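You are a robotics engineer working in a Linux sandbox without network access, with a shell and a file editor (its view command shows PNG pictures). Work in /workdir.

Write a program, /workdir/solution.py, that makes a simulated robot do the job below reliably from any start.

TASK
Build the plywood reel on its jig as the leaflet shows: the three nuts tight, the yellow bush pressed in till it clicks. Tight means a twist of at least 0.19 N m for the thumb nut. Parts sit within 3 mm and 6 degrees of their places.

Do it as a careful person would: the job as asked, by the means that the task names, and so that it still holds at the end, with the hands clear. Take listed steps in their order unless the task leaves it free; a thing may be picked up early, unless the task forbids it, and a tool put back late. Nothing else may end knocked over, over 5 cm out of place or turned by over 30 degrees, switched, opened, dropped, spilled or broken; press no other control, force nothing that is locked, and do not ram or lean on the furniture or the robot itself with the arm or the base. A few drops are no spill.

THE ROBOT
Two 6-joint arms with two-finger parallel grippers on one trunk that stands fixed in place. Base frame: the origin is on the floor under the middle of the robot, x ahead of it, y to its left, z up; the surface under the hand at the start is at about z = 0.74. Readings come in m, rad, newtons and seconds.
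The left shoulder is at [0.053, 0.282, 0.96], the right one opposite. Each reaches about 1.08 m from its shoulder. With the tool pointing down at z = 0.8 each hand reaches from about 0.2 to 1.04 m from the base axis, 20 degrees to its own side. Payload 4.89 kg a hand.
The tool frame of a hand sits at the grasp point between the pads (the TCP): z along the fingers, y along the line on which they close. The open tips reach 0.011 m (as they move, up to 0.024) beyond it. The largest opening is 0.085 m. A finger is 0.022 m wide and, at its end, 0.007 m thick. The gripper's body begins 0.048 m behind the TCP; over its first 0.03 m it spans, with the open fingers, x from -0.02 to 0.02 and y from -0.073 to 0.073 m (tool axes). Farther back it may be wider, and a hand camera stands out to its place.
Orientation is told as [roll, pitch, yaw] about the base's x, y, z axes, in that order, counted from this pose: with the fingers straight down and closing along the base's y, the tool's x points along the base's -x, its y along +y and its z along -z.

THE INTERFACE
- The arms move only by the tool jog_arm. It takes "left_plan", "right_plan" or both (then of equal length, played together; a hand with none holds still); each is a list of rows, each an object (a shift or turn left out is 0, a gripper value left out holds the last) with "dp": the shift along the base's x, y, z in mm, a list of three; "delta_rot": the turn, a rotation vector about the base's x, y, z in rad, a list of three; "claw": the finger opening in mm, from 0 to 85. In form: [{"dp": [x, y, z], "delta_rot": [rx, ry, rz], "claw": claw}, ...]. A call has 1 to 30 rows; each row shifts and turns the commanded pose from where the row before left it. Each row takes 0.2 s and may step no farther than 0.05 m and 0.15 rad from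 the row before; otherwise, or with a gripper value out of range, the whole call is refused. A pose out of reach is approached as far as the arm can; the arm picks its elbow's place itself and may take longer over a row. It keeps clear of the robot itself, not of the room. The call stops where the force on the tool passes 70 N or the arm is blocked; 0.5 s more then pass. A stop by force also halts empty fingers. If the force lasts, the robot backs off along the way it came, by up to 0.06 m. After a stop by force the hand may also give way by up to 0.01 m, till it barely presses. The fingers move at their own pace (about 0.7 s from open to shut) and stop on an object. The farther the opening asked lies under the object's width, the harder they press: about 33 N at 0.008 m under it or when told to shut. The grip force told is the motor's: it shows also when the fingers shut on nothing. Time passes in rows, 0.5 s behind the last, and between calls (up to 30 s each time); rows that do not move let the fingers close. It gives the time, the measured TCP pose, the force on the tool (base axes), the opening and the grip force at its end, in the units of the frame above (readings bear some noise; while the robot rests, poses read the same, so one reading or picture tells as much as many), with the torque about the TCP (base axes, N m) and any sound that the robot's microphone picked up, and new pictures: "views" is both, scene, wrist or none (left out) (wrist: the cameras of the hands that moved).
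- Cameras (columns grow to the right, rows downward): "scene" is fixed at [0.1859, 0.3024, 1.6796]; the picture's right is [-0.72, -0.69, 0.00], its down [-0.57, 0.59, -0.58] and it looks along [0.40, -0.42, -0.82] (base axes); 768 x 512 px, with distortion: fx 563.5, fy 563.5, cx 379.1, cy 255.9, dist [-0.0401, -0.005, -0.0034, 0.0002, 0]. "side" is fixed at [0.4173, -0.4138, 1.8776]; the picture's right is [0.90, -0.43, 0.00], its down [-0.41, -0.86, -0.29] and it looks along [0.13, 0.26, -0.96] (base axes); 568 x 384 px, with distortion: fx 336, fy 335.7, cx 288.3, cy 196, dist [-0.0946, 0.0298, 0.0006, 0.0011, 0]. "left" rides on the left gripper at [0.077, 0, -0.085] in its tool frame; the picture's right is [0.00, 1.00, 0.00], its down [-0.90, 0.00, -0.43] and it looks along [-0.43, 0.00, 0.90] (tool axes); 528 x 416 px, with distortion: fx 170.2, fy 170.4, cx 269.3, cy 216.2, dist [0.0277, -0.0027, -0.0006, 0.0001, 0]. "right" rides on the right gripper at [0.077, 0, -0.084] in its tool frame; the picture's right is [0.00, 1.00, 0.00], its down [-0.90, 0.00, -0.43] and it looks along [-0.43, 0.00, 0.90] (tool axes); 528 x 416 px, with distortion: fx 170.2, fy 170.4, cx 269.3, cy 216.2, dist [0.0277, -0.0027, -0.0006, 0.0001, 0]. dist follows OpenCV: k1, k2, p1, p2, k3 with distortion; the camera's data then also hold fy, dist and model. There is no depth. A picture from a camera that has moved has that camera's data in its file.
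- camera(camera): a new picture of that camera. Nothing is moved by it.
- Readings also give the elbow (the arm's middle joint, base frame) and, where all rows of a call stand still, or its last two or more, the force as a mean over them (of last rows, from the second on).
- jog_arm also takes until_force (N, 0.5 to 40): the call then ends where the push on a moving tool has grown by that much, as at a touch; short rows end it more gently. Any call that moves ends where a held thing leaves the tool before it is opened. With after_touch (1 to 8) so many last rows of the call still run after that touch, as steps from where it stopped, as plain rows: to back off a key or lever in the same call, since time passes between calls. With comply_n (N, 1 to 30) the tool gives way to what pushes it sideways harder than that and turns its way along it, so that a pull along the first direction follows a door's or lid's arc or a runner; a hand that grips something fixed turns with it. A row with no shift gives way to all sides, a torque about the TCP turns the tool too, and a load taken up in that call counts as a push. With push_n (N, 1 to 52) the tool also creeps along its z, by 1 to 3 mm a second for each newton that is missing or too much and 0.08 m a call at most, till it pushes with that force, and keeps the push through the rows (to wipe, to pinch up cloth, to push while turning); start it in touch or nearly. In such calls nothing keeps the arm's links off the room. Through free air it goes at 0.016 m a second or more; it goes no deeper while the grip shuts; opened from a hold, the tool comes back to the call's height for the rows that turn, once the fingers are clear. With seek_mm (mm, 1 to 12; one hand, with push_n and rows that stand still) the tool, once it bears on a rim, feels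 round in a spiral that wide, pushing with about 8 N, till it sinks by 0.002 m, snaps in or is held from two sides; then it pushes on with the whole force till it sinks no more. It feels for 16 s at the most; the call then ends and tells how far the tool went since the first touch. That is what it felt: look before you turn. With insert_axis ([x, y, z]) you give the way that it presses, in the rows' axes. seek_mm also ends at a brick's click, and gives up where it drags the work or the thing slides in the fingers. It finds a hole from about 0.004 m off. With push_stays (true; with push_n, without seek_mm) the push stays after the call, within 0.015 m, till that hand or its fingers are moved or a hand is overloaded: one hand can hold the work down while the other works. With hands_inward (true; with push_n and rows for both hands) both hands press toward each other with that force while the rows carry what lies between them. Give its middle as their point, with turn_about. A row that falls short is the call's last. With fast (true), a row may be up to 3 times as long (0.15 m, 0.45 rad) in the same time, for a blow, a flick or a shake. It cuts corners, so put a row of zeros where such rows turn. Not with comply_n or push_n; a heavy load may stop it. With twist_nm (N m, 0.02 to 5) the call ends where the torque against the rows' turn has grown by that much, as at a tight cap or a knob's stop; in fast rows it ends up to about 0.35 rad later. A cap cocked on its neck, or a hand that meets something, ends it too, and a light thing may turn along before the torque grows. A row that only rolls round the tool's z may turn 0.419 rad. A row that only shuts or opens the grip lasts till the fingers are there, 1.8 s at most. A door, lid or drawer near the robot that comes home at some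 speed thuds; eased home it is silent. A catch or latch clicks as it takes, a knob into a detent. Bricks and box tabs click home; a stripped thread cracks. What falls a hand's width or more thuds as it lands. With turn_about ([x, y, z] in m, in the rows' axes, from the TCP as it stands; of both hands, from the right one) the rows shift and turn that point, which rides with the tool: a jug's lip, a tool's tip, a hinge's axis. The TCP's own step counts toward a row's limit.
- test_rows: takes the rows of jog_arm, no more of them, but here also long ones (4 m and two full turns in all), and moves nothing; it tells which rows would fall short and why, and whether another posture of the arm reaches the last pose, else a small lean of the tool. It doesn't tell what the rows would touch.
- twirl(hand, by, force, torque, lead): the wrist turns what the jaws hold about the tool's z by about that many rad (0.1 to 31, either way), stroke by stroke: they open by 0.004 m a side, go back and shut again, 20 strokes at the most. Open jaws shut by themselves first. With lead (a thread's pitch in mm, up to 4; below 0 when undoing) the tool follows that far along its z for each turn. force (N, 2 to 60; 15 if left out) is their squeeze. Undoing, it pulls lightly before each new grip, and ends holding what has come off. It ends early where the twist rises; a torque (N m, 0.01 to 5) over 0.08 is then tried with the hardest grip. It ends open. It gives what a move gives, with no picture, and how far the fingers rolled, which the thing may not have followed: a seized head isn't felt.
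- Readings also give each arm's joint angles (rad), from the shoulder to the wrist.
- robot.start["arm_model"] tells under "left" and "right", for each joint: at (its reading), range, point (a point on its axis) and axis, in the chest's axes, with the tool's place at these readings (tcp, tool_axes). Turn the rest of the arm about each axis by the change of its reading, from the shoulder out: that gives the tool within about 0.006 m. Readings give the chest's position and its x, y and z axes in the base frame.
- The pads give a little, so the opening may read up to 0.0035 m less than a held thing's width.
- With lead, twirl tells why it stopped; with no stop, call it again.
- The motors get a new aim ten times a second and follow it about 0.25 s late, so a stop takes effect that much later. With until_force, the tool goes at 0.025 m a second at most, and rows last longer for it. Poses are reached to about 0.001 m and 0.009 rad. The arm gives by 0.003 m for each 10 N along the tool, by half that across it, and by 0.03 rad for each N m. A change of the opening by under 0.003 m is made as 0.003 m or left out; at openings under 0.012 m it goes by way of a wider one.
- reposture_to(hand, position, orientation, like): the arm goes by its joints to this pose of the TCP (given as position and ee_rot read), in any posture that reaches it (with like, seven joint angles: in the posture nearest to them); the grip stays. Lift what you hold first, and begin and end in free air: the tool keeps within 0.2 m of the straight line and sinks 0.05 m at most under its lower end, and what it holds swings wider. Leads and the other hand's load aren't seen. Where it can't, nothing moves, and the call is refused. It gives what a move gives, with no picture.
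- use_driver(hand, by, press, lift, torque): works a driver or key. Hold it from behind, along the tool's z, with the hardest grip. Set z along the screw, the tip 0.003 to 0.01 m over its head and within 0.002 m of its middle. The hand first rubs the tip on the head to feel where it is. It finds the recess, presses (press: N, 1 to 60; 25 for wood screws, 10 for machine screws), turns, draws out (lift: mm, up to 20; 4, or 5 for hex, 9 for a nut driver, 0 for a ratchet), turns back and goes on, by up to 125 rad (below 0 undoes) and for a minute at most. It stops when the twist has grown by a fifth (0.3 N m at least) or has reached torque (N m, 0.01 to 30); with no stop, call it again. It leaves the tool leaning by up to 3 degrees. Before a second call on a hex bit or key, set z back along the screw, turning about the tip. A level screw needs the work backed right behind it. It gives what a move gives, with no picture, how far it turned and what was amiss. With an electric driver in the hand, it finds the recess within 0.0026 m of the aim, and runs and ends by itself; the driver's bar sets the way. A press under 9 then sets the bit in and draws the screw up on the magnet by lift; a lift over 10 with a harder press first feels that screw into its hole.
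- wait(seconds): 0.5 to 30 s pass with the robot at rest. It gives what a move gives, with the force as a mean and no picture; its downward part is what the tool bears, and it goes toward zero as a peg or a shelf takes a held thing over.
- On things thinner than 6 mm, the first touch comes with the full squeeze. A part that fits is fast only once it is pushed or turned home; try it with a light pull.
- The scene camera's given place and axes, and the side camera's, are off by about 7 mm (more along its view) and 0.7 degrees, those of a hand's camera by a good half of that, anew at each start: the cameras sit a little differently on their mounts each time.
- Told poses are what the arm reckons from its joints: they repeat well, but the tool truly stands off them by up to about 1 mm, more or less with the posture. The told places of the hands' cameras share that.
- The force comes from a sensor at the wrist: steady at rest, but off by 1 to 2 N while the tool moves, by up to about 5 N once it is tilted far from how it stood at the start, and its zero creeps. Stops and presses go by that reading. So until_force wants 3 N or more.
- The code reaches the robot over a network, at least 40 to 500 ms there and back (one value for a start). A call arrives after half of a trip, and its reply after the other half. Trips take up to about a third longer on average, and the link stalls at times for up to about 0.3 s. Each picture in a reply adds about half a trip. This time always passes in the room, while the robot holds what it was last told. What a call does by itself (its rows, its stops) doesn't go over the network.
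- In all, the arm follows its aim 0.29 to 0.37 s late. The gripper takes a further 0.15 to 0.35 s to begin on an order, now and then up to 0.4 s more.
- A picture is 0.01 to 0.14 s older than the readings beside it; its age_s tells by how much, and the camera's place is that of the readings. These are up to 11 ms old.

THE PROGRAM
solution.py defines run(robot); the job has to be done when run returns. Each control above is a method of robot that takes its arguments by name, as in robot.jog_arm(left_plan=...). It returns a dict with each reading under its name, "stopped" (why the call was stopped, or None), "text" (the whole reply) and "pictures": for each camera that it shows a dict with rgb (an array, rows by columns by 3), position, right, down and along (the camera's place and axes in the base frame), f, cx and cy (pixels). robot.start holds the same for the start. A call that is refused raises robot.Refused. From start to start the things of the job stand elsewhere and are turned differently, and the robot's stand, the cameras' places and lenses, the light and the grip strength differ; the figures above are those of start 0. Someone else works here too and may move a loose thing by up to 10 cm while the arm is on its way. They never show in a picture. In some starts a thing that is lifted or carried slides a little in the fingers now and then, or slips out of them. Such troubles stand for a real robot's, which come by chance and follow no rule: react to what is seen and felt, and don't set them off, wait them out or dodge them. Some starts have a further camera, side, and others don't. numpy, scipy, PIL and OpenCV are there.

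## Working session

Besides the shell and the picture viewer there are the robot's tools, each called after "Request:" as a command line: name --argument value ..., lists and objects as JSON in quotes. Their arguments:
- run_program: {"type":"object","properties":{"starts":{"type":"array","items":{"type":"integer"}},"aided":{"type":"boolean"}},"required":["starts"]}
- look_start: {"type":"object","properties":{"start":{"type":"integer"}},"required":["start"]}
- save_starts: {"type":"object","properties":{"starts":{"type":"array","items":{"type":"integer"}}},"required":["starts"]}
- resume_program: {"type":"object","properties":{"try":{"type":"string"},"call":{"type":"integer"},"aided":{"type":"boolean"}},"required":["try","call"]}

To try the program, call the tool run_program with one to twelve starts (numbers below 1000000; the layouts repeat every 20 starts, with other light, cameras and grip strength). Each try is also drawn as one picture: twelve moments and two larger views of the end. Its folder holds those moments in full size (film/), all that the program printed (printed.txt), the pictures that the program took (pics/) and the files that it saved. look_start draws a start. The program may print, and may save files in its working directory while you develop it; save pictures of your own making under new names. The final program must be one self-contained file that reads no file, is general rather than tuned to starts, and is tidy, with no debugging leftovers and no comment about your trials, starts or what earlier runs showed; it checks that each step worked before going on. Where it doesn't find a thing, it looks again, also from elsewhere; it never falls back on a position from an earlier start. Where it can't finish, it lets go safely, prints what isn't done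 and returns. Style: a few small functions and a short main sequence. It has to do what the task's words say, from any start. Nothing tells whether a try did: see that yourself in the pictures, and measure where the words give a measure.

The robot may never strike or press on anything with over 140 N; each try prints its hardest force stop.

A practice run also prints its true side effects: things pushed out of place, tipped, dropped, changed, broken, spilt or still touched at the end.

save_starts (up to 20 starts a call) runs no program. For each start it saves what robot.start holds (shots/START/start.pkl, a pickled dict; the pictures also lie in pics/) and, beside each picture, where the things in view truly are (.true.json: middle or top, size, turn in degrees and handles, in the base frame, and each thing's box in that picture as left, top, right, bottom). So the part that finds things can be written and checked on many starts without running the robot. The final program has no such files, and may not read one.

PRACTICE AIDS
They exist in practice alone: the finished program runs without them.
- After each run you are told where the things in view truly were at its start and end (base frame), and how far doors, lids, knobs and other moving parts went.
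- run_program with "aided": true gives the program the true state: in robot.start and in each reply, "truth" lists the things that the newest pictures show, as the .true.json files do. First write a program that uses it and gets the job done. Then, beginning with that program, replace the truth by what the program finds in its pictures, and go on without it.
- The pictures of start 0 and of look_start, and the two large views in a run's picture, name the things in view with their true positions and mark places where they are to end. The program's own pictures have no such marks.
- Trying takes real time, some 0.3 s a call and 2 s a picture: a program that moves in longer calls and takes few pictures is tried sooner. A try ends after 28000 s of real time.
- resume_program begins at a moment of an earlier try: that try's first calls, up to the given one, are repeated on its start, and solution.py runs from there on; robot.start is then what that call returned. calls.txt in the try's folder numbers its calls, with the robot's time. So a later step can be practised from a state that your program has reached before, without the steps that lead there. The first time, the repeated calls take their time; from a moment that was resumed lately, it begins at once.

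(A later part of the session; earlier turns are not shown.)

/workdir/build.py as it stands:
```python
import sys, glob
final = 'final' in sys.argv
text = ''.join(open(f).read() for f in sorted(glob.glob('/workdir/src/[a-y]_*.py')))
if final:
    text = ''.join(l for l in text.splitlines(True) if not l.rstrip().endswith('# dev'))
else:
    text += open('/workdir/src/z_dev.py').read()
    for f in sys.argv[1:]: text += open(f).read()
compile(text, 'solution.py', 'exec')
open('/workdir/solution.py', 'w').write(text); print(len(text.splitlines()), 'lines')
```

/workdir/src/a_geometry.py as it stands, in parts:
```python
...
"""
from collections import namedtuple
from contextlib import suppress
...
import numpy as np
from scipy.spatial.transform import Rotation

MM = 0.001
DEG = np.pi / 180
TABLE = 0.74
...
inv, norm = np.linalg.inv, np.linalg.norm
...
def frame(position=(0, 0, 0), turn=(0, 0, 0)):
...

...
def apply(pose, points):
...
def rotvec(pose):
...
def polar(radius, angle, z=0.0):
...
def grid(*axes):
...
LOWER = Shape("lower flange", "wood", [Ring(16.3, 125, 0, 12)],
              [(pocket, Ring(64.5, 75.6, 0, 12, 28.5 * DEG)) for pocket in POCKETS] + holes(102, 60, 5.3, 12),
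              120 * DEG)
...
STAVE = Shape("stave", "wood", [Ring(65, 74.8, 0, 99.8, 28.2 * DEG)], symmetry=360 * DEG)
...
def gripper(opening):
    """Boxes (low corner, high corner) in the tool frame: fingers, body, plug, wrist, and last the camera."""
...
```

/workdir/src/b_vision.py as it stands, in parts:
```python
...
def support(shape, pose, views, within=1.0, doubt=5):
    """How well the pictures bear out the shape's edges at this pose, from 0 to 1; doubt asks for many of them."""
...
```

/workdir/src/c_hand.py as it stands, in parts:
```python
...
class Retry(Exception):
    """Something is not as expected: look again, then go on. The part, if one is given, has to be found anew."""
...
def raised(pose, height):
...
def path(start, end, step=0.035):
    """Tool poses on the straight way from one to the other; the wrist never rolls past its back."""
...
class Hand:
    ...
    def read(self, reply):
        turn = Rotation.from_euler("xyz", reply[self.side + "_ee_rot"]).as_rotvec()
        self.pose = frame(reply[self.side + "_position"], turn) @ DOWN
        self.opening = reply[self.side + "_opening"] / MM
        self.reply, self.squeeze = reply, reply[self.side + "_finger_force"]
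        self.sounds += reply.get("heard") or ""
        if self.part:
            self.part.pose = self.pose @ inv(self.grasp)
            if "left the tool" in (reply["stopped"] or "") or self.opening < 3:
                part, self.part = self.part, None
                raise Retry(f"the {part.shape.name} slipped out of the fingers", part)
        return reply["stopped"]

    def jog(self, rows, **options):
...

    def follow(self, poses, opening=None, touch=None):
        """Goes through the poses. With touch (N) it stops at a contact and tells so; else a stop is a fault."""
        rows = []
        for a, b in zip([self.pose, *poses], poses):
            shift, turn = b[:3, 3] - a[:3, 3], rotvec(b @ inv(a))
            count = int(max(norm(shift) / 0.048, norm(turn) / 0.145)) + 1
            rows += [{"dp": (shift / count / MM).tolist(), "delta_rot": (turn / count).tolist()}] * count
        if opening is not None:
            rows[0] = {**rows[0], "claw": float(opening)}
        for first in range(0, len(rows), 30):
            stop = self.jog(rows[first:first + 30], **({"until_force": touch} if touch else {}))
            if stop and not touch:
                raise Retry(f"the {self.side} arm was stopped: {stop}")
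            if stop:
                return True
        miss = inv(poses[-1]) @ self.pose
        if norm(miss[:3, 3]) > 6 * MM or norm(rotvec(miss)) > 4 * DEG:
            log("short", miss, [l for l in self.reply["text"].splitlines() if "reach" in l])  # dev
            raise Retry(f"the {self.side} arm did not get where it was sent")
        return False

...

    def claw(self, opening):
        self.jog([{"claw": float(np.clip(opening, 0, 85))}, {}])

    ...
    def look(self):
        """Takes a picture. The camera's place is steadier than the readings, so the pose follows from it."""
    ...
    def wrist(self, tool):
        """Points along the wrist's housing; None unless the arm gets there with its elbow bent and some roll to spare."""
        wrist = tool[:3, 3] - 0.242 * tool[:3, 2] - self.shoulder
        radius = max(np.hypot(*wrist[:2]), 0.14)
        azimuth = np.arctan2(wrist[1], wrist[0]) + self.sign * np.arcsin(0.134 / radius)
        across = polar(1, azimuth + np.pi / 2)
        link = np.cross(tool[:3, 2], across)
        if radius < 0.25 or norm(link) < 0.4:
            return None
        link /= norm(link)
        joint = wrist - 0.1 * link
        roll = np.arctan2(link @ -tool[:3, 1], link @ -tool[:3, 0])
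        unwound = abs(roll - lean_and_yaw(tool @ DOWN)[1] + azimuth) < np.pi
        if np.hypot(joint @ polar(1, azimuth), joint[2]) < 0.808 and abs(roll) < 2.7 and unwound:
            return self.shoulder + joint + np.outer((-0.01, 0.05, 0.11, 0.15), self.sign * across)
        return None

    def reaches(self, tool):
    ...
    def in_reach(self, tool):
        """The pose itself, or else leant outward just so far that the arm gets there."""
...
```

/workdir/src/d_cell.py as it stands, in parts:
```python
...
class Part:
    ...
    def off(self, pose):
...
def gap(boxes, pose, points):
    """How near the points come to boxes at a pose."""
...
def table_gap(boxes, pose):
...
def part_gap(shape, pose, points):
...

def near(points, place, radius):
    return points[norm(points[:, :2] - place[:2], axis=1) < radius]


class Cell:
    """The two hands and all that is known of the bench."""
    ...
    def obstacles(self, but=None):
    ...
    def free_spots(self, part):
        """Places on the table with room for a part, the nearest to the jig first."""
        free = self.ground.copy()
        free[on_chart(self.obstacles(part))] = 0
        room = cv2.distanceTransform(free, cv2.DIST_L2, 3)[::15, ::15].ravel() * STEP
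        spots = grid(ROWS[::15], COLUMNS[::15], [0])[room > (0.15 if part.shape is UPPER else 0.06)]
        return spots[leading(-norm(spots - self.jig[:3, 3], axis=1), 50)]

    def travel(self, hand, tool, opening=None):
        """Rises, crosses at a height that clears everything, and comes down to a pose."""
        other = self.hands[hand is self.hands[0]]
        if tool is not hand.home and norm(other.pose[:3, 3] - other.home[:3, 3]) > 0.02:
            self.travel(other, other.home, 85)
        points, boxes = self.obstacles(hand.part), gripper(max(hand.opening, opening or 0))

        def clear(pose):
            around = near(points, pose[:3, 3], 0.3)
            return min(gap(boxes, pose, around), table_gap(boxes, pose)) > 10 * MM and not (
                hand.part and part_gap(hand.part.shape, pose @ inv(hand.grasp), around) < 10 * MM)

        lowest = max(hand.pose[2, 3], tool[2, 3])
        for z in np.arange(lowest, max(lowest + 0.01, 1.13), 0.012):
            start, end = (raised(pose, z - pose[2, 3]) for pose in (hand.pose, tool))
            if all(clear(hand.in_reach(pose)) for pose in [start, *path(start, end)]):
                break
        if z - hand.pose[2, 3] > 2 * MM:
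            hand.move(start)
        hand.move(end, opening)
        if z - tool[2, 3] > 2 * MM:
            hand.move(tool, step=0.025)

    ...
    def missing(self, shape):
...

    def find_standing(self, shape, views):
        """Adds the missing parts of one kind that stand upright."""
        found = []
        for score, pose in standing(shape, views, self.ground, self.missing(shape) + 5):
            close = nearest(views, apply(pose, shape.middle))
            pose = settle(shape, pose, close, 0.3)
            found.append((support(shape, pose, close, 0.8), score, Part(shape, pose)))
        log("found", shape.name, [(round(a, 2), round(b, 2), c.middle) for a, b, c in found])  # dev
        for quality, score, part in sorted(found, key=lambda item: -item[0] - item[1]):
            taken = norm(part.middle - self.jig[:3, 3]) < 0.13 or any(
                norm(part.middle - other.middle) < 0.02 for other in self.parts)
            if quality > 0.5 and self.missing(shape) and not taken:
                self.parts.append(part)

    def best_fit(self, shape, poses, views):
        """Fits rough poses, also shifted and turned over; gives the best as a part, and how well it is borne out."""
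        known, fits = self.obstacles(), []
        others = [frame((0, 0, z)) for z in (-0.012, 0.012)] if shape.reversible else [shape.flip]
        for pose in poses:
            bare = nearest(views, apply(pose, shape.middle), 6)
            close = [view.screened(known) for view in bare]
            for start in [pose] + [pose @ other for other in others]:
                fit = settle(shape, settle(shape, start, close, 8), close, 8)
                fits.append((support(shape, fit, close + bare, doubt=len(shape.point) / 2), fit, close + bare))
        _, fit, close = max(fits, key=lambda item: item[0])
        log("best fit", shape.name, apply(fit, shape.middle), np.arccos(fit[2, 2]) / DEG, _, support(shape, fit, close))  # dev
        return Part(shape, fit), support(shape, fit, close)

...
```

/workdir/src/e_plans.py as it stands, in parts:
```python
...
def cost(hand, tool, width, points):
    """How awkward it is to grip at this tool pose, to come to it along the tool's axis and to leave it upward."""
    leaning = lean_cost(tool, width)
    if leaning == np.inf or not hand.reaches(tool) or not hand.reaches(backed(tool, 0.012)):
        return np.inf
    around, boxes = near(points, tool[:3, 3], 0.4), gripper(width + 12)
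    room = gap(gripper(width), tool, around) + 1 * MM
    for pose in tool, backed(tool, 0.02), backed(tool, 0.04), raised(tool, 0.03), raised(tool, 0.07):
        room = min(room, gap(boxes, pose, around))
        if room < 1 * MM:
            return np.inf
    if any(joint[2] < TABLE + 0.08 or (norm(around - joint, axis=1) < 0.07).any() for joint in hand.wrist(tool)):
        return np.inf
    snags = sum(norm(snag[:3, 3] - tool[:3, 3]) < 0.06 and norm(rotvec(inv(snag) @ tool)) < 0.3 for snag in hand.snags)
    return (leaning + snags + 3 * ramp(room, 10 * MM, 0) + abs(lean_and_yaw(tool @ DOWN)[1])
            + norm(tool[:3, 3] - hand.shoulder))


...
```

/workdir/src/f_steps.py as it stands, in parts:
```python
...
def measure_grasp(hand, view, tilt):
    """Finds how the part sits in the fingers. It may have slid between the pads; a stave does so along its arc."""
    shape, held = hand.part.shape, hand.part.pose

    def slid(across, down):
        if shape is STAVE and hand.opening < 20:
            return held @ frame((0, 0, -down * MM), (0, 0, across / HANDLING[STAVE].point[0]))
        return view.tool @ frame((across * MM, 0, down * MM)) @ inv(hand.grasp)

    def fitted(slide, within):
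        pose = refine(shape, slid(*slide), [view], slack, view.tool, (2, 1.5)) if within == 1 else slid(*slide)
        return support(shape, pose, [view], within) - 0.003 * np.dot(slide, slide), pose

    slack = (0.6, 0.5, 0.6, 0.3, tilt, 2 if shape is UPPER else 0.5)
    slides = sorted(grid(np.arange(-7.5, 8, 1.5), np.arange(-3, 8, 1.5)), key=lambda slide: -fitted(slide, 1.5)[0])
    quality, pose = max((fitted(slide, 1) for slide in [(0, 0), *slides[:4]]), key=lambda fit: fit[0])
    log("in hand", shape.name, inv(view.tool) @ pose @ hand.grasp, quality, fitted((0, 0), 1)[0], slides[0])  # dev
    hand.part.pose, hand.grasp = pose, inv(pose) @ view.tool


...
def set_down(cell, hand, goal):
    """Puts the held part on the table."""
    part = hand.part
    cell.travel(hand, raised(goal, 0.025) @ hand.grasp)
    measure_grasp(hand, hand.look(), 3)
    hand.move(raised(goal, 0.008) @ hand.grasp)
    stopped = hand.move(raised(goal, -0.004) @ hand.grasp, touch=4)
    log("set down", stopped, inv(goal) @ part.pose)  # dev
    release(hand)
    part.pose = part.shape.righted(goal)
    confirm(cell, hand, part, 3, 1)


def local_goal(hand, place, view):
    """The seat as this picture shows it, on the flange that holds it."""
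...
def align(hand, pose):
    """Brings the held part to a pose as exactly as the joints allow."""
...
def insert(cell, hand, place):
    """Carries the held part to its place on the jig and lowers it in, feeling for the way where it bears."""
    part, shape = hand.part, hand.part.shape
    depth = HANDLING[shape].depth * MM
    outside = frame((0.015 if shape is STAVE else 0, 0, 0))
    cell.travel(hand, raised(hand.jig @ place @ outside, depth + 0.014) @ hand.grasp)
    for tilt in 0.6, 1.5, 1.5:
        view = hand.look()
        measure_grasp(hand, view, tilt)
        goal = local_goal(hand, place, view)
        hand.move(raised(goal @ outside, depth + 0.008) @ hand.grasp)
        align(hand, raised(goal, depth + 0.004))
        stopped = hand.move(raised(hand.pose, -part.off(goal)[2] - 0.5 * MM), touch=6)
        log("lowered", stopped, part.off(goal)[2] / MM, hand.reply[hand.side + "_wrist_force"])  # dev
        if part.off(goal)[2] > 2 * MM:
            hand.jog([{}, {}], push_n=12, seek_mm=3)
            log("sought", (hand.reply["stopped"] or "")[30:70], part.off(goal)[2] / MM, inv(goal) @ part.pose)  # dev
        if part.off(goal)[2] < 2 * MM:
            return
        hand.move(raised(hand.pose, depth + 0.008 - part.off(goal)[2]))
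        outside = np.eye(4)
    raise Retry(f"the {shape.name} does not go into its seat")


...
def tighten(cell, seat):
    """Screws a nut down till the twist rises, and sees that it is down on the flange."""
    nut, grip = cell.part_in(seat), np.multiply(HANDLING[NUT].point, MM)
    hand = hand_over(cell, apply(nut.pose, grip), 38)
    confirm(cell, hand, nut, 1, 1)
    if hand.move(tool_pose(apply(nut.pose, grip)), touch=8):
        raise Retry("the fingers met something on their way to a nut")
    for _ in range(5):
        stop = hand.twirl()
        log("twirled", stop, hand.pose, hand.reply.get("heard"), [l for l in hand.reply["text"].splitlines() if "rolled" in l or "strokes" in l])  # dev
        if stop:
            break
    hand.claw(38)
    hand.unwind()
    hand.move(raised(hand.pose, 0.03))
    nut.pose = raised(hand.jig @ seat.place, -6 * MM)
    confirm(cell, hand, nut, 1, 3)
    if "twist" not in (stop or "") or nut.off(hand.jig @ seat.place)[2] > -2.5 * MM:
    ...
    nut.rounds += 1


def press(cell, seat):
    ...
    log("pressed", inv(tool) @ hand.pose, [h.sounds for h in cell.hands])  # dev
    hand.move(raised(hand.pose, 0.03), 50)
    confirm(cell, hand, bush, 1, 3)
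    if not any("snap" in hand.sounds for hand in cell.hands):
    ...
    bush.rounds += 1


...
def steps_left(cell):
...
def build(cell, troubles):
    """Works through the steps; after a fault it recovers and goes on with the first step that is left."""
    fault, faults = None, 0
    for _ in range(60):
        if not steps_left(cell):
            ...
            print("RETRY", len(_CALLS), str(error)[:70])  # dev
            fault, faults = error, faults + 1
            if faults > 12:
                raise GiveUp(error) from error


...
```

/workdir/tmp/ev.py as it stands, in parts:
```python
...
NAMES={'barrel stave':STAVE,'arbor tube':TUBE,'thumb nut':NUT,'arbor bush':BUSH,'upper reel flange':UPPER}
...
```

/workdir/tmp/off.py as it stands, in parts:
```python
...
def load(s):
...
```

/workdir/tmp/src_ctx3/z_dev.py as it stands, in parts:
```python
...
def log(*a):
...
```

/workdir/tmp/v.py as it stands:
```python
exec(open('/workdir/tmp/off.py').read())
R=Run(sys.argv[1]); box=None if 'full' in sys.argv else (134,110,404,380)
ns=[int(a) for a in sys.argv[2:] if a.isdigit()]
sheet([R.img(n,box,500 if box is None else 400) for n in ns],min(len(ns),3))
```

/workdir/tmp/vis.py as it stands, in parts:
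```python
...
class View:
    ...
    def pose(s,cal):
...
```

```bash
cd /workdir && grep -v "still there\|align\|found\|base " runs/016_start74/log.txt | cut -c1-150 | awk -F'[# ]' '$2>=83 && $2<=310' | grep -v "confirm.*0\.[789].$\|gripped\|lowered False"; for s in 61 74 71; do grep -A14 "STEP mount upper" runs/016_start$s/log.txt | grep "lowered\|sought\|in hand" | cut -c1-120;  grep "sought\|lowered True" runs/016_start$s/log.txt | cut -c1-120; done
```

```text
#85 t241 RETRY the stave slipped out of the fingers
#113 t297 best fit stave [0.697 0.195 0.795] 0.82 0.75 0.88
#126 t357 best fit stave [0.697 0.195 0.795] 0.82 0.74 0.87
#126 t357 STEP mount stave 1
#126 t357 pick right stave 5.50 11 <637.8 94.7 834.0|-0.2 -0.2 89.8> <684.9 -184.8 845.0|0.0 -0.0 60.0>
#139 t409 in hand stave <0.2 -0.1 -0.1|0.0 -0.1 -0.0> 0.73 0.73 [0.0 0.0]
#146 t419 confirm stave <-0.8 -0.5 -0.5|0.1 -0.2 0.1> 0.66
#146 t419 STEP mount stave 2
#146 t419 pick right stave 4.13 11 <575.9 94.9 834.7|-0.2 -0.3 90.6> <624.7 -219.6 845.0|0.0 -0.0 0.0>
#158 t443 in hand stave <-0.9 0.2 1.4|-0.1 -0.5 -0.7> 0.64 0.63 [0.0 0.0]
#165 t453 STEP mount stave 3
#165 t453 pick left stave 5.50 11 <637.3 194.5 833.6|0.0 -0.2 -89.7> <684.9 -115.3 845.0|0.0 -0.0 -60.0>
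#178 t482 in hand stave <-0.1 0.1 -0.1|-0.1 -0.0 0.2> 0.72 0.72 [0.0 0.0]
#185 t492 STEP mount stave 4
#185 t492 pick left stave 5.42 11 <575.3 194.6 834.3|-0.3 -0.1 90.7> <564.5 -184.8 845.0|0.0 -0.0 -60.0>
#196 t519 in hand stave <-0.4 -0.3 0.3|-0.1 -0.4 -0.7> 0.78 0.77 [1.5 1.5]
#205 t532 STEP mount stave 5
#205 t532 plan_move stave [0.696 0.194 0.795] 363 48
#205 t532 pick left stave 5.30 70.70 <695.7 194.5 834.4|-0.0 -0.1 7.9> <504.9 320.0 829.8|0.0 -0.0 8.0>
#217 t584 in hand stave <-0.2 -0.6 0.1|-0.0 0.2 0.3> 0.57 0.57 [0.0 0.0]
#219 t587 set down True <0.4 0.3 -0.2|0.0 -0.0 -0.0>
#222 t592 STEP mount stave 5
#222 t592 pick left stave 4.23 11 <699.7 194.6 833.7|0.8 -0.5 -90.2> <624.7 -80.6 845.0|0.0 -0.0 0.0>
#225 t598 confirm stave <-0.1 -5.5 -0.0|0.1 0.0 3.9> 0.35
#225 t598 RETRY the stave is not where it was
#250 t647 best fit stave [0.739 0.112 0.764] 108.54 0.70 0.82
#263 t707 best fit stave [0.739 0.112 0.763] 70.99 0.72 0.85
#263 t707 STEP mount stave 5
#263 t707 pick left stave 4.08 11 <507.7 320.2 828.3|0.2 -0.2 -93.9> <624.7 -80.6 845.0|0.0 -0.0 0.0>
#274 t754 in hand stave <-0.9 -0.1 1.5|-0.0 -0.3 0.8> 0.69 0.66 [0.0 0.0]
#283 t767 STEP mount stave 6
#283 t767 plan_move stave [0.739 0.112 0.763] 180 50
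#283 t767 pick left stave 5.90 70.70 <745.5 112.1 770.1|1.3 -26.0 1.7> <513.9 318.8 786.2|3.1 44.9 -7.6>
#294 t806 in hand stave <0.0 0.2 0.1|0.2 -0.0 -0.4> 0.84 0.84 [0.0 0.0]
#296 t809 set down True <-0.2 -0.1 -0.7|0.2 -0.1 0.1>
#299 t814 confirm stave <-0.3 0.9 0.3|0.0 0.0 -0.5> 0.69
#299 t814 STEP mount stave 6
#299 t814 pick left stave 5.25 11 <501.8 319.7 829.3|-0.0 0.0 89.5> <564.5 -115.3 845.0|0.0 -0.0 60.0>
#310 t838 in hand stave <-0.5 0.1 0.3|0.2 -0.5 1.0> 0.71 0.68 [-1.5 1.5]
#319 t826 in hand upper flange <0.0 0.5 0.0|-0.0 0.0 -0.2> 0.73 0.73 [0.0 0.0]
#323 t834 lowered False 0.57 (-2.00 0.80 -1.70)
#69 t198 lowered True 3.15 (0.60 -1.00 -2.90)
#70 t216 sought  -0.55 <-0.0 0.4 -0.6|-0.2 -0.1 0.5>
#214 t563 lowered True 3.24 (0.80 0.20 -0.60)
#215 t581 sought  -1.90 <-1.1 2.6 -1.3|-0.7 0.6 -1.4>
#340 t866 lowered True 10.83 (-1.00 1.60 -0.10)
#341 t870 sought  it sank and bears again, or is held fro -0.77 <-1.2 0.7 -0.8|-0.0 -0.2 -0.1>
#477 t1837 lowered True 9.78 (-0.50 0.30 1.00)
#478 t1841 sought it sank and bears again, or is held from -2.22 <0.1 0.0 -2.2|0.1 -0.1 0.2>
#357 t930 in hand upper flange <0.2 0.5 -0.1|-0.1 -0.1 0.1> 0.77 0.77 [0.0 0.0]
#363 t940 lowered False 0.03 (0.80 0.80 -2.10)
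#71 t192 lowered True 3.40 (0.10 -0.80 -2.20)
#72 t210 sought  -0.20 <-0.4 0.3 -0.2|-0.6 -0.2 0.3>
#380 t969 lowered True 11.89 (1.50 0.40 2.10)
#381 t975 sought  it sank and bears again, or is held fro -0.51 <-1.7 -1.9 -0.5|0.1 -0.0 -0.0>
#404 t1012 lowered True 10.49 (0.60 0.30 -0.70)
#405 t1015 sought  it sank and bears again, or is held fro 0.29 <-0.8 -0.8 0.3|-0.1 -0.1 0.2>
#252 t486 in hand upper flange <0.1 0.2 0.1|-0.0 -0.0 -0.4> 0.75 0.75 [0.0 0.0]
#260 t496 lowered False 0.58 (0.00 -0.10 -4.50)
#73 t179 lowered True 4.02 (0.40 0.00 -2.10)
#74 t196 sought  -0.38 <0.3 -0.1 -0.4|-0.3 -0.3 -0.8>
#170 t334 lowered True 5.99 (-1.10 -0.30 0.80)
#171 t351 sought  0.32 <0.4 0.9 0.4|-0.5 0.1 -1.0>
#300 t554 lowered True 12.60 (-0.80 -0.60 -0.70)
#301 t559 sought  it sank and bears again, or is held fro 0.81 <-1.5 -0.6 0.8|-0.1 0.2 -0.1>
#334 t632 lowered True 10.79 (-0.60 -0.70 -0.90)
#335 t635 sought  it sank and bears again, or is held fro 0.19 <-0.2 0.2 0.2|0.3 0.2 0.1>
```

```bash
cd /workdir && python3 - <<'E'
import pickle
d=pickle.load(open('runs/016_start61/log.pkl','rb'))
for n in (230,231):
    r=d['calls'][n-1][2]; print([l for l in r['text'].splitlines() if 'reach' in l or 'elbow' in l or 'joint' in l])
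E
grep "twirled\|STEP tighten\|STEP inspect\|STEP mount upper\|STEP mount bush" runs/016_start74/log.txt | cut -c1-260 | head -24; grep "still there" runs/016_start7[14]/log.txt runs/016_start61/log.txt | awk '{print $5,$NF}' | sort | awk '{if(!($1 in m)||$2<m[$1])m[$1]=$2; n[$1]++} END{for(k in m)print k,m[k],n[k]}'; grep -h "still there" runs/016_start7[14]/log.txt runs/016_start61/log.txt | awk '$NF<0.62' | cut -c1-90 | head -20
```

```text
['left_joint angles: [-0.567, 0.888, 0.0, 2.714, 4.332, 1.279, -0.316]', 'left_elbow: [0.3419, 0.5911, 1.2279]', 'right_joint angles: [-0.705, -0.314, 0.0, 2.047, 1.74, 1.571, -0.705]', 'right_elbow: [-0.035, -0.3298, 1.364]', "left joints allow a turn about the tool's z of: [2.618, -3.316]"]
['left_joint angles: [-0.567, 0.899, 0.0, 2.712, 4.339, 1.279, -0.316]', 'left_elbow: [0.344, 0.5929, 1.2241]', "left hand out of reach, approached as far as the arm can: row 1 (row 1: the arm would meet the robot's body; short by 0.011 m and 0.0 rad)", 'right_joint angles: [-0.705, -0.314, 0.0, 2.047, 1.74, 1.571, -0.705]', 'right_elbow: [-0.035, -0.3298, 1.364]', "left joints allow a turn about the tool's z of: [2.618, -3.316]"]
#323 t856 STEP inspect stave 6
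#347 t905 STEP mount upper flange
#425 t1049 STEP tighten nut 1
#429 t1124 twirled None <680.1 -150.5 897.7|168.5 63.2 -0.3> None (fingers rolled: 18.151 strokes: 7)
#430 t1190 twirled None <679.8 -150.5 896.2|-168.2 -63.7 -0.8> None (fingers rolled: 15.708 strokes: 6)
#431 t1238 twirled the twist at the wrist rose to the torque asked for <680.0 -149.9 895.2|-40.7 174.9 0.1> None (fingers rolled: 3.927 strokes: 5)
#435 t1248 STEP tighten nut 2
#440 t1326 twirled None <598.3 -101.6 901.5|-162.7 -76.8 0.2> None (fingers rolled: 17.977 strokes: 7)
#441 t1392 twirled None <598.1 -102.7 900.5|-162.0 -76.9 1.2> None (fingers rolled: 15.708 strokes: 6)
#442 t1430 twirled the twist at the wrist rose to the torque asked for <597.8 -102.4 900.2|13.4 -178.7 -0.1> None (fingers rolled: 4.381 strokes: 4)
#446 t1439 STEP tighten nut 3
#451 t1514 twirled None <598.3 -197.9 900.6|-168.8 -61.9 0.3> None (fingers rolled: 18.151 strokes: 7)
#452 t1581 twirled None <597.4 -198.0 897.2|-168.3 -62.8 -0.7> None (fingers rolled: 15.708 strokes: 6)
#453 t1629 twirled the twist at the wrist rose to the torque asked for <597.6 -197.6 896.5|-115.5 137.4 0.4> None (fingers rolled: 4.032 strokes: 5)
#457 t1639 STEP tighten nut 1
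#462 t1660 twirled the twist at the wrist rose to the torque asked for <680.2 -149.9 895.3|29.0 177.5 -0.0> None (fingers rolled: 0.279 strokes: 2)
#466 t1670 STEP tighten nut 2
#471 t1691 twirled the twist at the wrist rose to the torque asked for <596.5 -101.7 897.1|25.4 178.2 0.2> None (fingers rolled: 0.0 strokes: 2)
#475 t1702 STEP tighten nut 3
#480 t1722 twirled the twist at the wrist rose to the torque asked for <597.2 -197.0 895.6|16.2 179.0 -0.2> None (fingers rolled: 0.14 strokes: 2)
#484 t1732 STEP mount bush
#500 t1796 STEP mount bush
nut 0.67 93
bush 0.85 31
upper 0.81 31
tube 0.70 7
stave 0.68 39
```

```bash
cd /workdir && python3 - <<'E'
def sub(p,*pairs):
    s=open(p).read()
    for a,b in pairs:
        assert s.count(a)==1,(p,a,s.count(a)); s=s.replace(a,b)
    open(p,'w').write(s)
def between(p,a,b):
    s=open(p).read(); return s[s.index(a):s.index(b)]
open('tmp/ed.py','w').write('''def sub(p,*pairs):
    p='/workdir/src/'+p; s=open(p).read()
    for a,b in pairs:
        if isinstance(a,tuple): a=s[s.index(a[0]):s.index(a[1],s.index(a[0]))] if a[1] else s[s.index(a[0]):]
        assert s.count(a)==1,(p,a,s.count(a)); s=s.replace(a,b)
    open(p,'w').write(s)
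''')
exec(open('tmp/ed.py').read())
sub('a_geometry.py',("from collections import namedtuple","from collections import Counter, namedtuple"),
 ("from scipy.spatial.transform import Rotation\n","from scipy.spatial import KDTree\nfrom scipy.spatial.transform import Rotation\n"))
sub('c_hand.py',
 (("    def follow(","    def claw("),'''    def follow(self, poses, opening, touch):
        """Goes through the poses; tells why it was stopped, if it was."""
        rows = []
        for a, b in zip([self.pose, *poses], poses):
            shift, turn = b[:3, 3] - a[:3, 3], rotvec(b @ inv(a))
            count = int(max(norm(shift) / 0.048, norm(turn) / 0.145)) + 1
            rows += [{"dp": (shift / count / MM).tolist(), "delta_rot": (turn / count).tolist()}] * count
        if opening is not None:
            rows[0] = {**rows[0], "claw": float(opening)}
        for first in range(0, len(rows), 30):
            if stop := self.jog(rows[first:first + 30], **({"until_force": touch} if touch else {})):
                return stop
        return None

    def move(self, pose, opening=None, touch=None, step=0.035):
        """Goes straight to a pose. With touch (N) it stops at a contact and tells so; else a stop is a fault.

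        After a push the arm's aim lies off its pose, which a second go makes good.
        """
        for _ in range(2):
            poses = [self.in_reach(between) for between in path(self.pose, pose, step)]
            stop = self.follow(poses, opening, touch)
            if stop and not touch:
                raise Retry(f"the {self.side} arm was stopped")
            miss = inv(poses[-1]) @ self.pose
            if stop or norm(miss[:3, 3]) < 6 * MM and norm(rotvec(miss)) < 4 * DEG:
                return bool(stop)
            log("short", miss, self.force, [l for l in self.reply["text"].splitlines() if "reach" in l])  # dev
            if self.force > 12:
                break
        raise Retry(f"the {self.side} arm did not get where it was sent")

'''),
 ('''        self.reply, self.squeeze = reply, reply[self.side + "_finger_force"]
''','''        self.force, self.squeeze = norm(reply[self.side + "_wrist_force"]), reply[self.side + "_finger_force"]
        self.reply = reply
'''),
 ("if np.hypot(joint @ polar(1, azimuth), joint[2]) < 0.808 and","if 0.24 < np.hypot(joint @ polar(1, azimuth), joint[2]) < 0.808 and"),
)
sub('d_cell.py',
 ('''def near(points, place, radius):''','''def wrist_gap(hand, tool, points):
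    joints = hand.wrist(tool) if hand.reaches(tool) else []
    return min((norm(points - joint, axis=1).min(initial=joint[2] - TABLE) for joint in joints), default=1) - 0.06


def near(points, place, radius):'''),
 ('''        free = self.ground.copy()
''','''        free = cv2.erode(self.ground, np.ones((41, 41)))
'''),
 (("        points, boxes = self.obstacles(hand.part), gripper","        lowest = max("),'''        points = self.obstacles(hand.part)
        boxes = np.vstack([gripper(width) for width in np.linspace(hand.opening, opening or hand.opening, 4)])

        def clear(pose):
            around = near(points, pose[:3, 3], 0.4)
            gaps = [gap(boxes, pose, around), table_gap(boxes, pose), wrist_gap(hand, pose, around)]
            if hand.part:
                gaps += [part_gap(hand.part.shape, raised(pose @ inv(hand.grasp), -sag), around) for sag in (0, 0.02)]
            return min(gaps) > 10 * MM

'''),
 ("[start, *path(start, end)]","[start, *path(start, end, 0.02)]"),
 ('''    def find_standing(self''','''    def taken(self, shape, pose):
        """Whether known parts are where this one would be."""
        known = KDTree(np.vstack([apply(self.jig, LOWER.cloud)] + [part.cloud for part in self.parts]))
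        return np.mean(known.query(apply(pose, shape.cloud))[0] < 4.5 * MM) > 0.5

    def find_standing(self'''),
 (("            taken = norm(part.middle - self.jig","                self.parts.append(part)"),'''            on_jig = norm(part.middle - self.jig[:3, 3]) < 0.13
            if quality > 0.5 and self.missing(shape) and not on_jig and not self.taken(shape, part.pose):
'''),
 ('''                fits.append((support(shape, fit, close + bare, doubt=len(shape.point) / 2), fit, close + bare))
''','''                both = [] if self.taken(shape, fit) else close + bare
                fits.append((support(shape, fit, both, doubt=len(shape.point) / 2), fit, both))
'''),
)
sub('e_plans.py',
 ("    if any(joint[2] < TABLE + 0.08 or (norm(around - joint, axis=1) < 0.07).any() for joint in hand.wrist(tool)):\n","    if wrist_gap(hand, tool, around) < 15 * MM:\n"))
sub('f_steps.py',
 ("- 0.003 * np.dot(slide, slide), pose","- min(0.003 * np.dot(slide, slide), 0.06), pose"),
 ("""    slides = sorted(grid(np.arange(-7.5, 8, 1.5), np.arange(-3, 8, 1.5)), key=lambda slide: -fitted(slide, 1.5)[0])
""","""    slides = grid(np.arange(-7.5, 8, 1.5), np.arange(-6, 31 if shape.reversible else 10, 1.5))
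    slides = sorted(slides, key=lambda slide: -fitted(slide, 1.5)[0])
"""),
 ("*slides[:4]]","*slides[:6]]"),
 ("cell.travel(hand, raised(goal, 0.025) @ hand.grasp)","cell.travel(hand, raised(goal, 0.035) @ hand.grasp)"),
 ("""    hand.move(raised(goal, 0.008) @ hand.grasp)
    stopped = hand.move(""","""    stopped = hand.move("""),
 (("    outside = frame((0.015 if","    raise Retry(f\"the {shape.name} does not go"),'''    outside = frame((0.015 if shape is STAVE else 0, 0, 0))
    above = depth + (0.034 if shape.reversible else 0.016)
    cell.travel(hand, raised(hand.jig @ place @ outside, above) @ hand.grasp)
    for tilt in 0.6, 1.5, 1.5:
        view = hand.look()
        measure_grasp(hand, view, tilt)
        goal = local_goal(hand, place, view)
        if not hand.move(raised(goal @ outside, depth + 0.008) @ hand.grasp, touch=6):
            align(hand, raised(goal, depth + 0.004))
            stopped = hand.move(raised(hand.pose, -part.off(goal)[2] - 0.5 * MM), touch=6)
            log("lowered", stopped, part.off(goal)[2] / MM, hand.reply[hand.side + "_wrist_force"])  # dev
            if part.off(goal)[2] > 2 * MM:
                hand.jog([{}, {}], push_n=12, seek_mm=3)
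                log("sought", (hand.reply["stopped"] or "")[30:70], part.off(goal)[2] / MM, inv(goal) @ part.pose)  # dev
            if part.off(goal)[2] < 2 * MM:
                return
            outside = np.eye(4)
        hand.move(raised(hand.pose, depth + 0.012))
'''),
 ("    hand.move(raised(hand.pose, 0.03), 50)\n","    hand.move(raised(hand.pose, 0.03))\n    hand.claw(50)\n"),
 ("    fault, faults = None, 0\n","    fault, faults = None, Counter()\n"),
 ("""            fault, faults = error, faults + 1
            if faults > 12:
""","""            fault, kind = error, (str(error), len(steps_left(cell)))
            faults[kind] += 1
            if faults[kind] > 3 or sum(faults.values()) > 15:
"""),
)
E
cat > tmp/e8.py <<'E'
exec(open('/workdir/tmp/ev.py').read())
import re
L=[]
def log(*a): L.append(a)
runs=[r for r in sorted(os.listdir('runs')) if r[:3] in sys.argv[2:] and os.path.exists(f'runs/{r}/log.pkl')][int(sys.argv[1])::2]
for name in runs:
    d=pickle.load(open(f'runs/{name}/log.pkl','rb')); R=Run(name); out=[]
    for line in open(f'runs/{name}/log.txt'):
        m=re.match(r'#(\d+) t\d+ in hand (\w+)',line)
        if not m: continue
        n=int(m[1]); st=d['snaps'][n]; (side,(k,grasp)),=st['held'].items(); shape=SH[st['parts'][k][0]]
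        v=R.view(n); h=v.hand; h.part=Part(shape,np.eye(4)); h.grasp=grasp; h.part.pose=v.tool@inv(grasp); before=h.part.middle
        T=[t for t in R.calls[n-1][2].get('truth',[]) if NAMES.get(t['name']) is shape]
        if not T: continue
        t=np.array(min(T,key=lambda t:norm(t['centre']-before))['centre']); t0=time.time()
        measure_grasp(h,v,.6); e=(h.part.middle-t)/MM; s=(t-before)/MM
        out.append(norm(e))
        if norm(e)>2.8 or norm(s)>4: print(name,n,shape.name,'slid',s,'err',e,'q %.2f %.2f'%L[-1][3:5],'%.1fs'%(time.time()-t0))
    print(name,len(out),'median %.1f'%np.median(out) if out else '')
E
sh tmp/both.sh tmp/e8.py 013 016
```

```text
013_start60 11 median 1.1
013_start61 1 median 0.8
013_start63 8 median 1.1
013_start64 8 median 0.7
013_start66 153 stave slid [-1.06  3.44  6.66] err [ 0.4  -3.   -4.09] q 0.53 0.52 0.4s
013_start66 8 median 1.0
013_start68 12 median 0.9
013_start68 353 bush slid [-0.84 -0.77  0.77] err [ 2.04  0.87 -2.21] q 0.82 0.82 0.3s
013_start69 13 median 1.9
013_start69 160 stave slid [ 1.25 -2.66  0.36] err [-1.07  2.86 -0.47] q 0.60 0.60 0.5s
013_start69 289 nut slid [ 3.08 -0.87 -2.35] err [-3.06  1.04  2.32] q 0.73 0.73 0.5s
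013_start70 11 median 1.4
013_start70 243 nut slid [ 1.79 -1.76 -2.22] err [-1.78  1.81  2.27] q 0.72 0.72 0.3s
013_start71 217 upper flange slid [-1.57 -1.13  9.22] err [ 1.57  1.18 -9.18] q 0.37 0.37 0.5s
013_start71 9 median 1.5
013_start72 8 median 1.4
013_start73 8 median 0.8
013_start74 6 median 0.9
016_start61 15 median 1.0
016_start63 12 median 0.8
016_start63 166 stave slid [ -0.76   0.67 -14.74] err [ 0.78 -0.28 -0.22] q 0.74 0.66 0.5s
016_start71 13 median 1.2
016_start74 15 median 1.3
016_start74 418 nut slid [ 0.76 -0.73  0.02] err [-2.16  0.93  1.67] q 0.66 0.66 0.2s
016_start74 495 bush slid [-3.79 -0.57  3.98] err [ 4.37  0.87 -1.6 ] q 0.72 0.32 0.3s
```

```bash
cd /workdir && grep -v "still there" runs/016_start74/log.txt | cut -c1-150 | awk -F'[# ]' '$2>=484 && $2<=524';  python3 tmp/calls.py 016_start74 490 499 bush | cut -c1-170; python3 tmp/v.py 016_start74 487 490 495
```

```text
#484 t1732 confirm nut <-0.1 1.2 0.0|-0.0 -0.0 -0.0> 0.75
#484 t1732 STEP mount bush
#484 t1732 plan_move bush [0.592 0.010 0.752] 128 50
#484 t1732 pick right bush 5.75 35.50 <592.0 18.9 771.8|-23.2 -23.7 -86.7> <496.2 -400.0 772.0|-0.0 -30.0 -0.0>
#487 t1770 confirm bush <1.0 0.5 -0.1|-0.0 -0.0 0.0> 0.91
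#490 t1774 confirm bush <0.1 -1.1 -0.3|-0.0 -0.0 0.0> 0.77
#491 t1777 gripped bush right 35.70 <1.6 -0.2 -1.2|0.0 0.1 0.2>
#495 t1788 in hand bush <-1.4 0.3 -1.7|-0.0 -0.9 0.0> 0.74 0.36 [-1.5 -1.5]
#497 t1791 set down True <0.2 0.5 -1.0|-0.0 0.2 0.1>
#500 t1796 confirm bush <0.3 3.5 -0.8|-0.1 -0.0 -0.0> 0.79
#500 t1796 STEP mount bush
#500 t1796 pick right bush 2.70 35.50 <501.4 -399.7 777.7|0.0 -0.1 -0.0> <624.7 -150.1 914.0|0.0 -0.0 0.0>
#503 t1801 confirm bush <0.1 1.1 0.7|-0.0 0.0 0.0> 0.86
#506 t1805 confirm bush <0.0 -0.1 -0.2|-0.1 -0.0 -0.0> 0.81
#507 t1807 gripped bush right 35.70 <0.3 -0.0 -0.6|0.0 0.0 -0.1>
#510 t1813 in hand bush <-1.0 0.5 1.6|0.0 -0.4 -0.0> 0.70 0.69 [0.0 0.0]
#510 t1813 base <0.8 0.9 -0.0|0.0 -0.0 0.1> 0.63
#513 t1817 align [-0.2 0.6]
#515 t1820 align [0.4 -0.1]
#516 t1822 lowered False 0.09 (3.30 1.90 1.40)
#519 t1826 confirm bush <0.8 0.0 -0.1|-0.0 -0.0 -0.0> 0.86
#519 t1826 STEP press bush
#524 t1837 pressed <0.2 0.8 1.1|-0.1 -0.4 -0.4> ( snap)
490 r jog 1 {'views': 'wrist'} p 592.9 19.8 771.9 r 0.1 -29.9 -89.2 o 49.2 F -0.5 0.1 0.0   [('593 10 752', 0)]
491 r jog 2  p 592.9 19.8 771.9 r 0.1 -29.9 -89.2 o 35.7 F -0.8 0.2 0.4   [('593 10 753', 0)]
492 r jog 5  p 592.6 20.0 941.7 r 0.1 -29.9 -89.2 o 35.7 F -0.1 -0.3 -0.7   [('593 12 923', 1)]
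493 r jog 18  p 494.0 -398.6 941.1 r -0.2 -30.3 -0.2 o 35.7 F 0.1 -0.6 -0.7   [('501 -399 925', 1)]
494 r jog 6  p 493.7 -400.9 796.7 r 0.3 -29.9 0.0 o 35.7 F -0.4 -0.4 -0.6   [('501 -401 780', 1)]
495 r jog 1 {'views': 'wrist'} p 493.6 -400.9 796.9 r 0.3 -29.9 0.0 o 35.7 F 0.0 -0.6 -0.4   [('501 -401 781', 1)]
496 r jog 1  p 493.6 -400.7 778.4 r 0.1 -28.8 0.1 o 35.7 F 0.7 -0.6 0.1   [('501 -401 762', 0)]
497 r jog 1 {'until_force': 4} p 493.3 -400.0 769.1 r -0.3 -29.0 0.3 o 35.7 F 0.6 -1.0 0.4  stopped in row 1 (right hand): the force on t [('500 -400 753', 0)]
498 r jog 2  p 493.3 -400.0 769.1 r -0.3 -29.0 0.3 o 49.2 F 0.1 -0.8 -0.2   [('500 -400 752', 0)]
499 r jog 2  p 474.3 -399.8 802.3 r -0.3 -29.0 0.4 o 49.2 F 0.7 -0.3 -0.1   [('500 -400 752', 0)]
```

View /workdir/tmp/m.png

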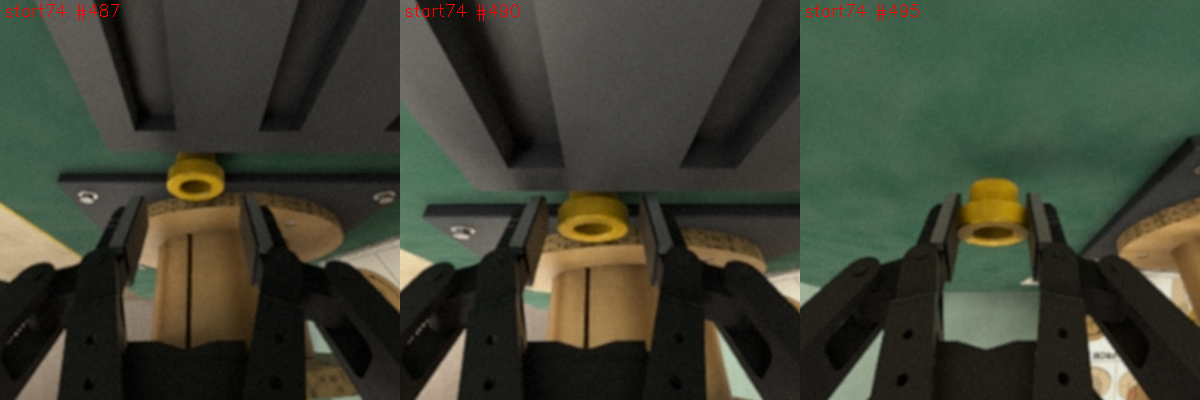

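```bash
cd /workdir && python3 build.py
```

```text
1410 lines
```

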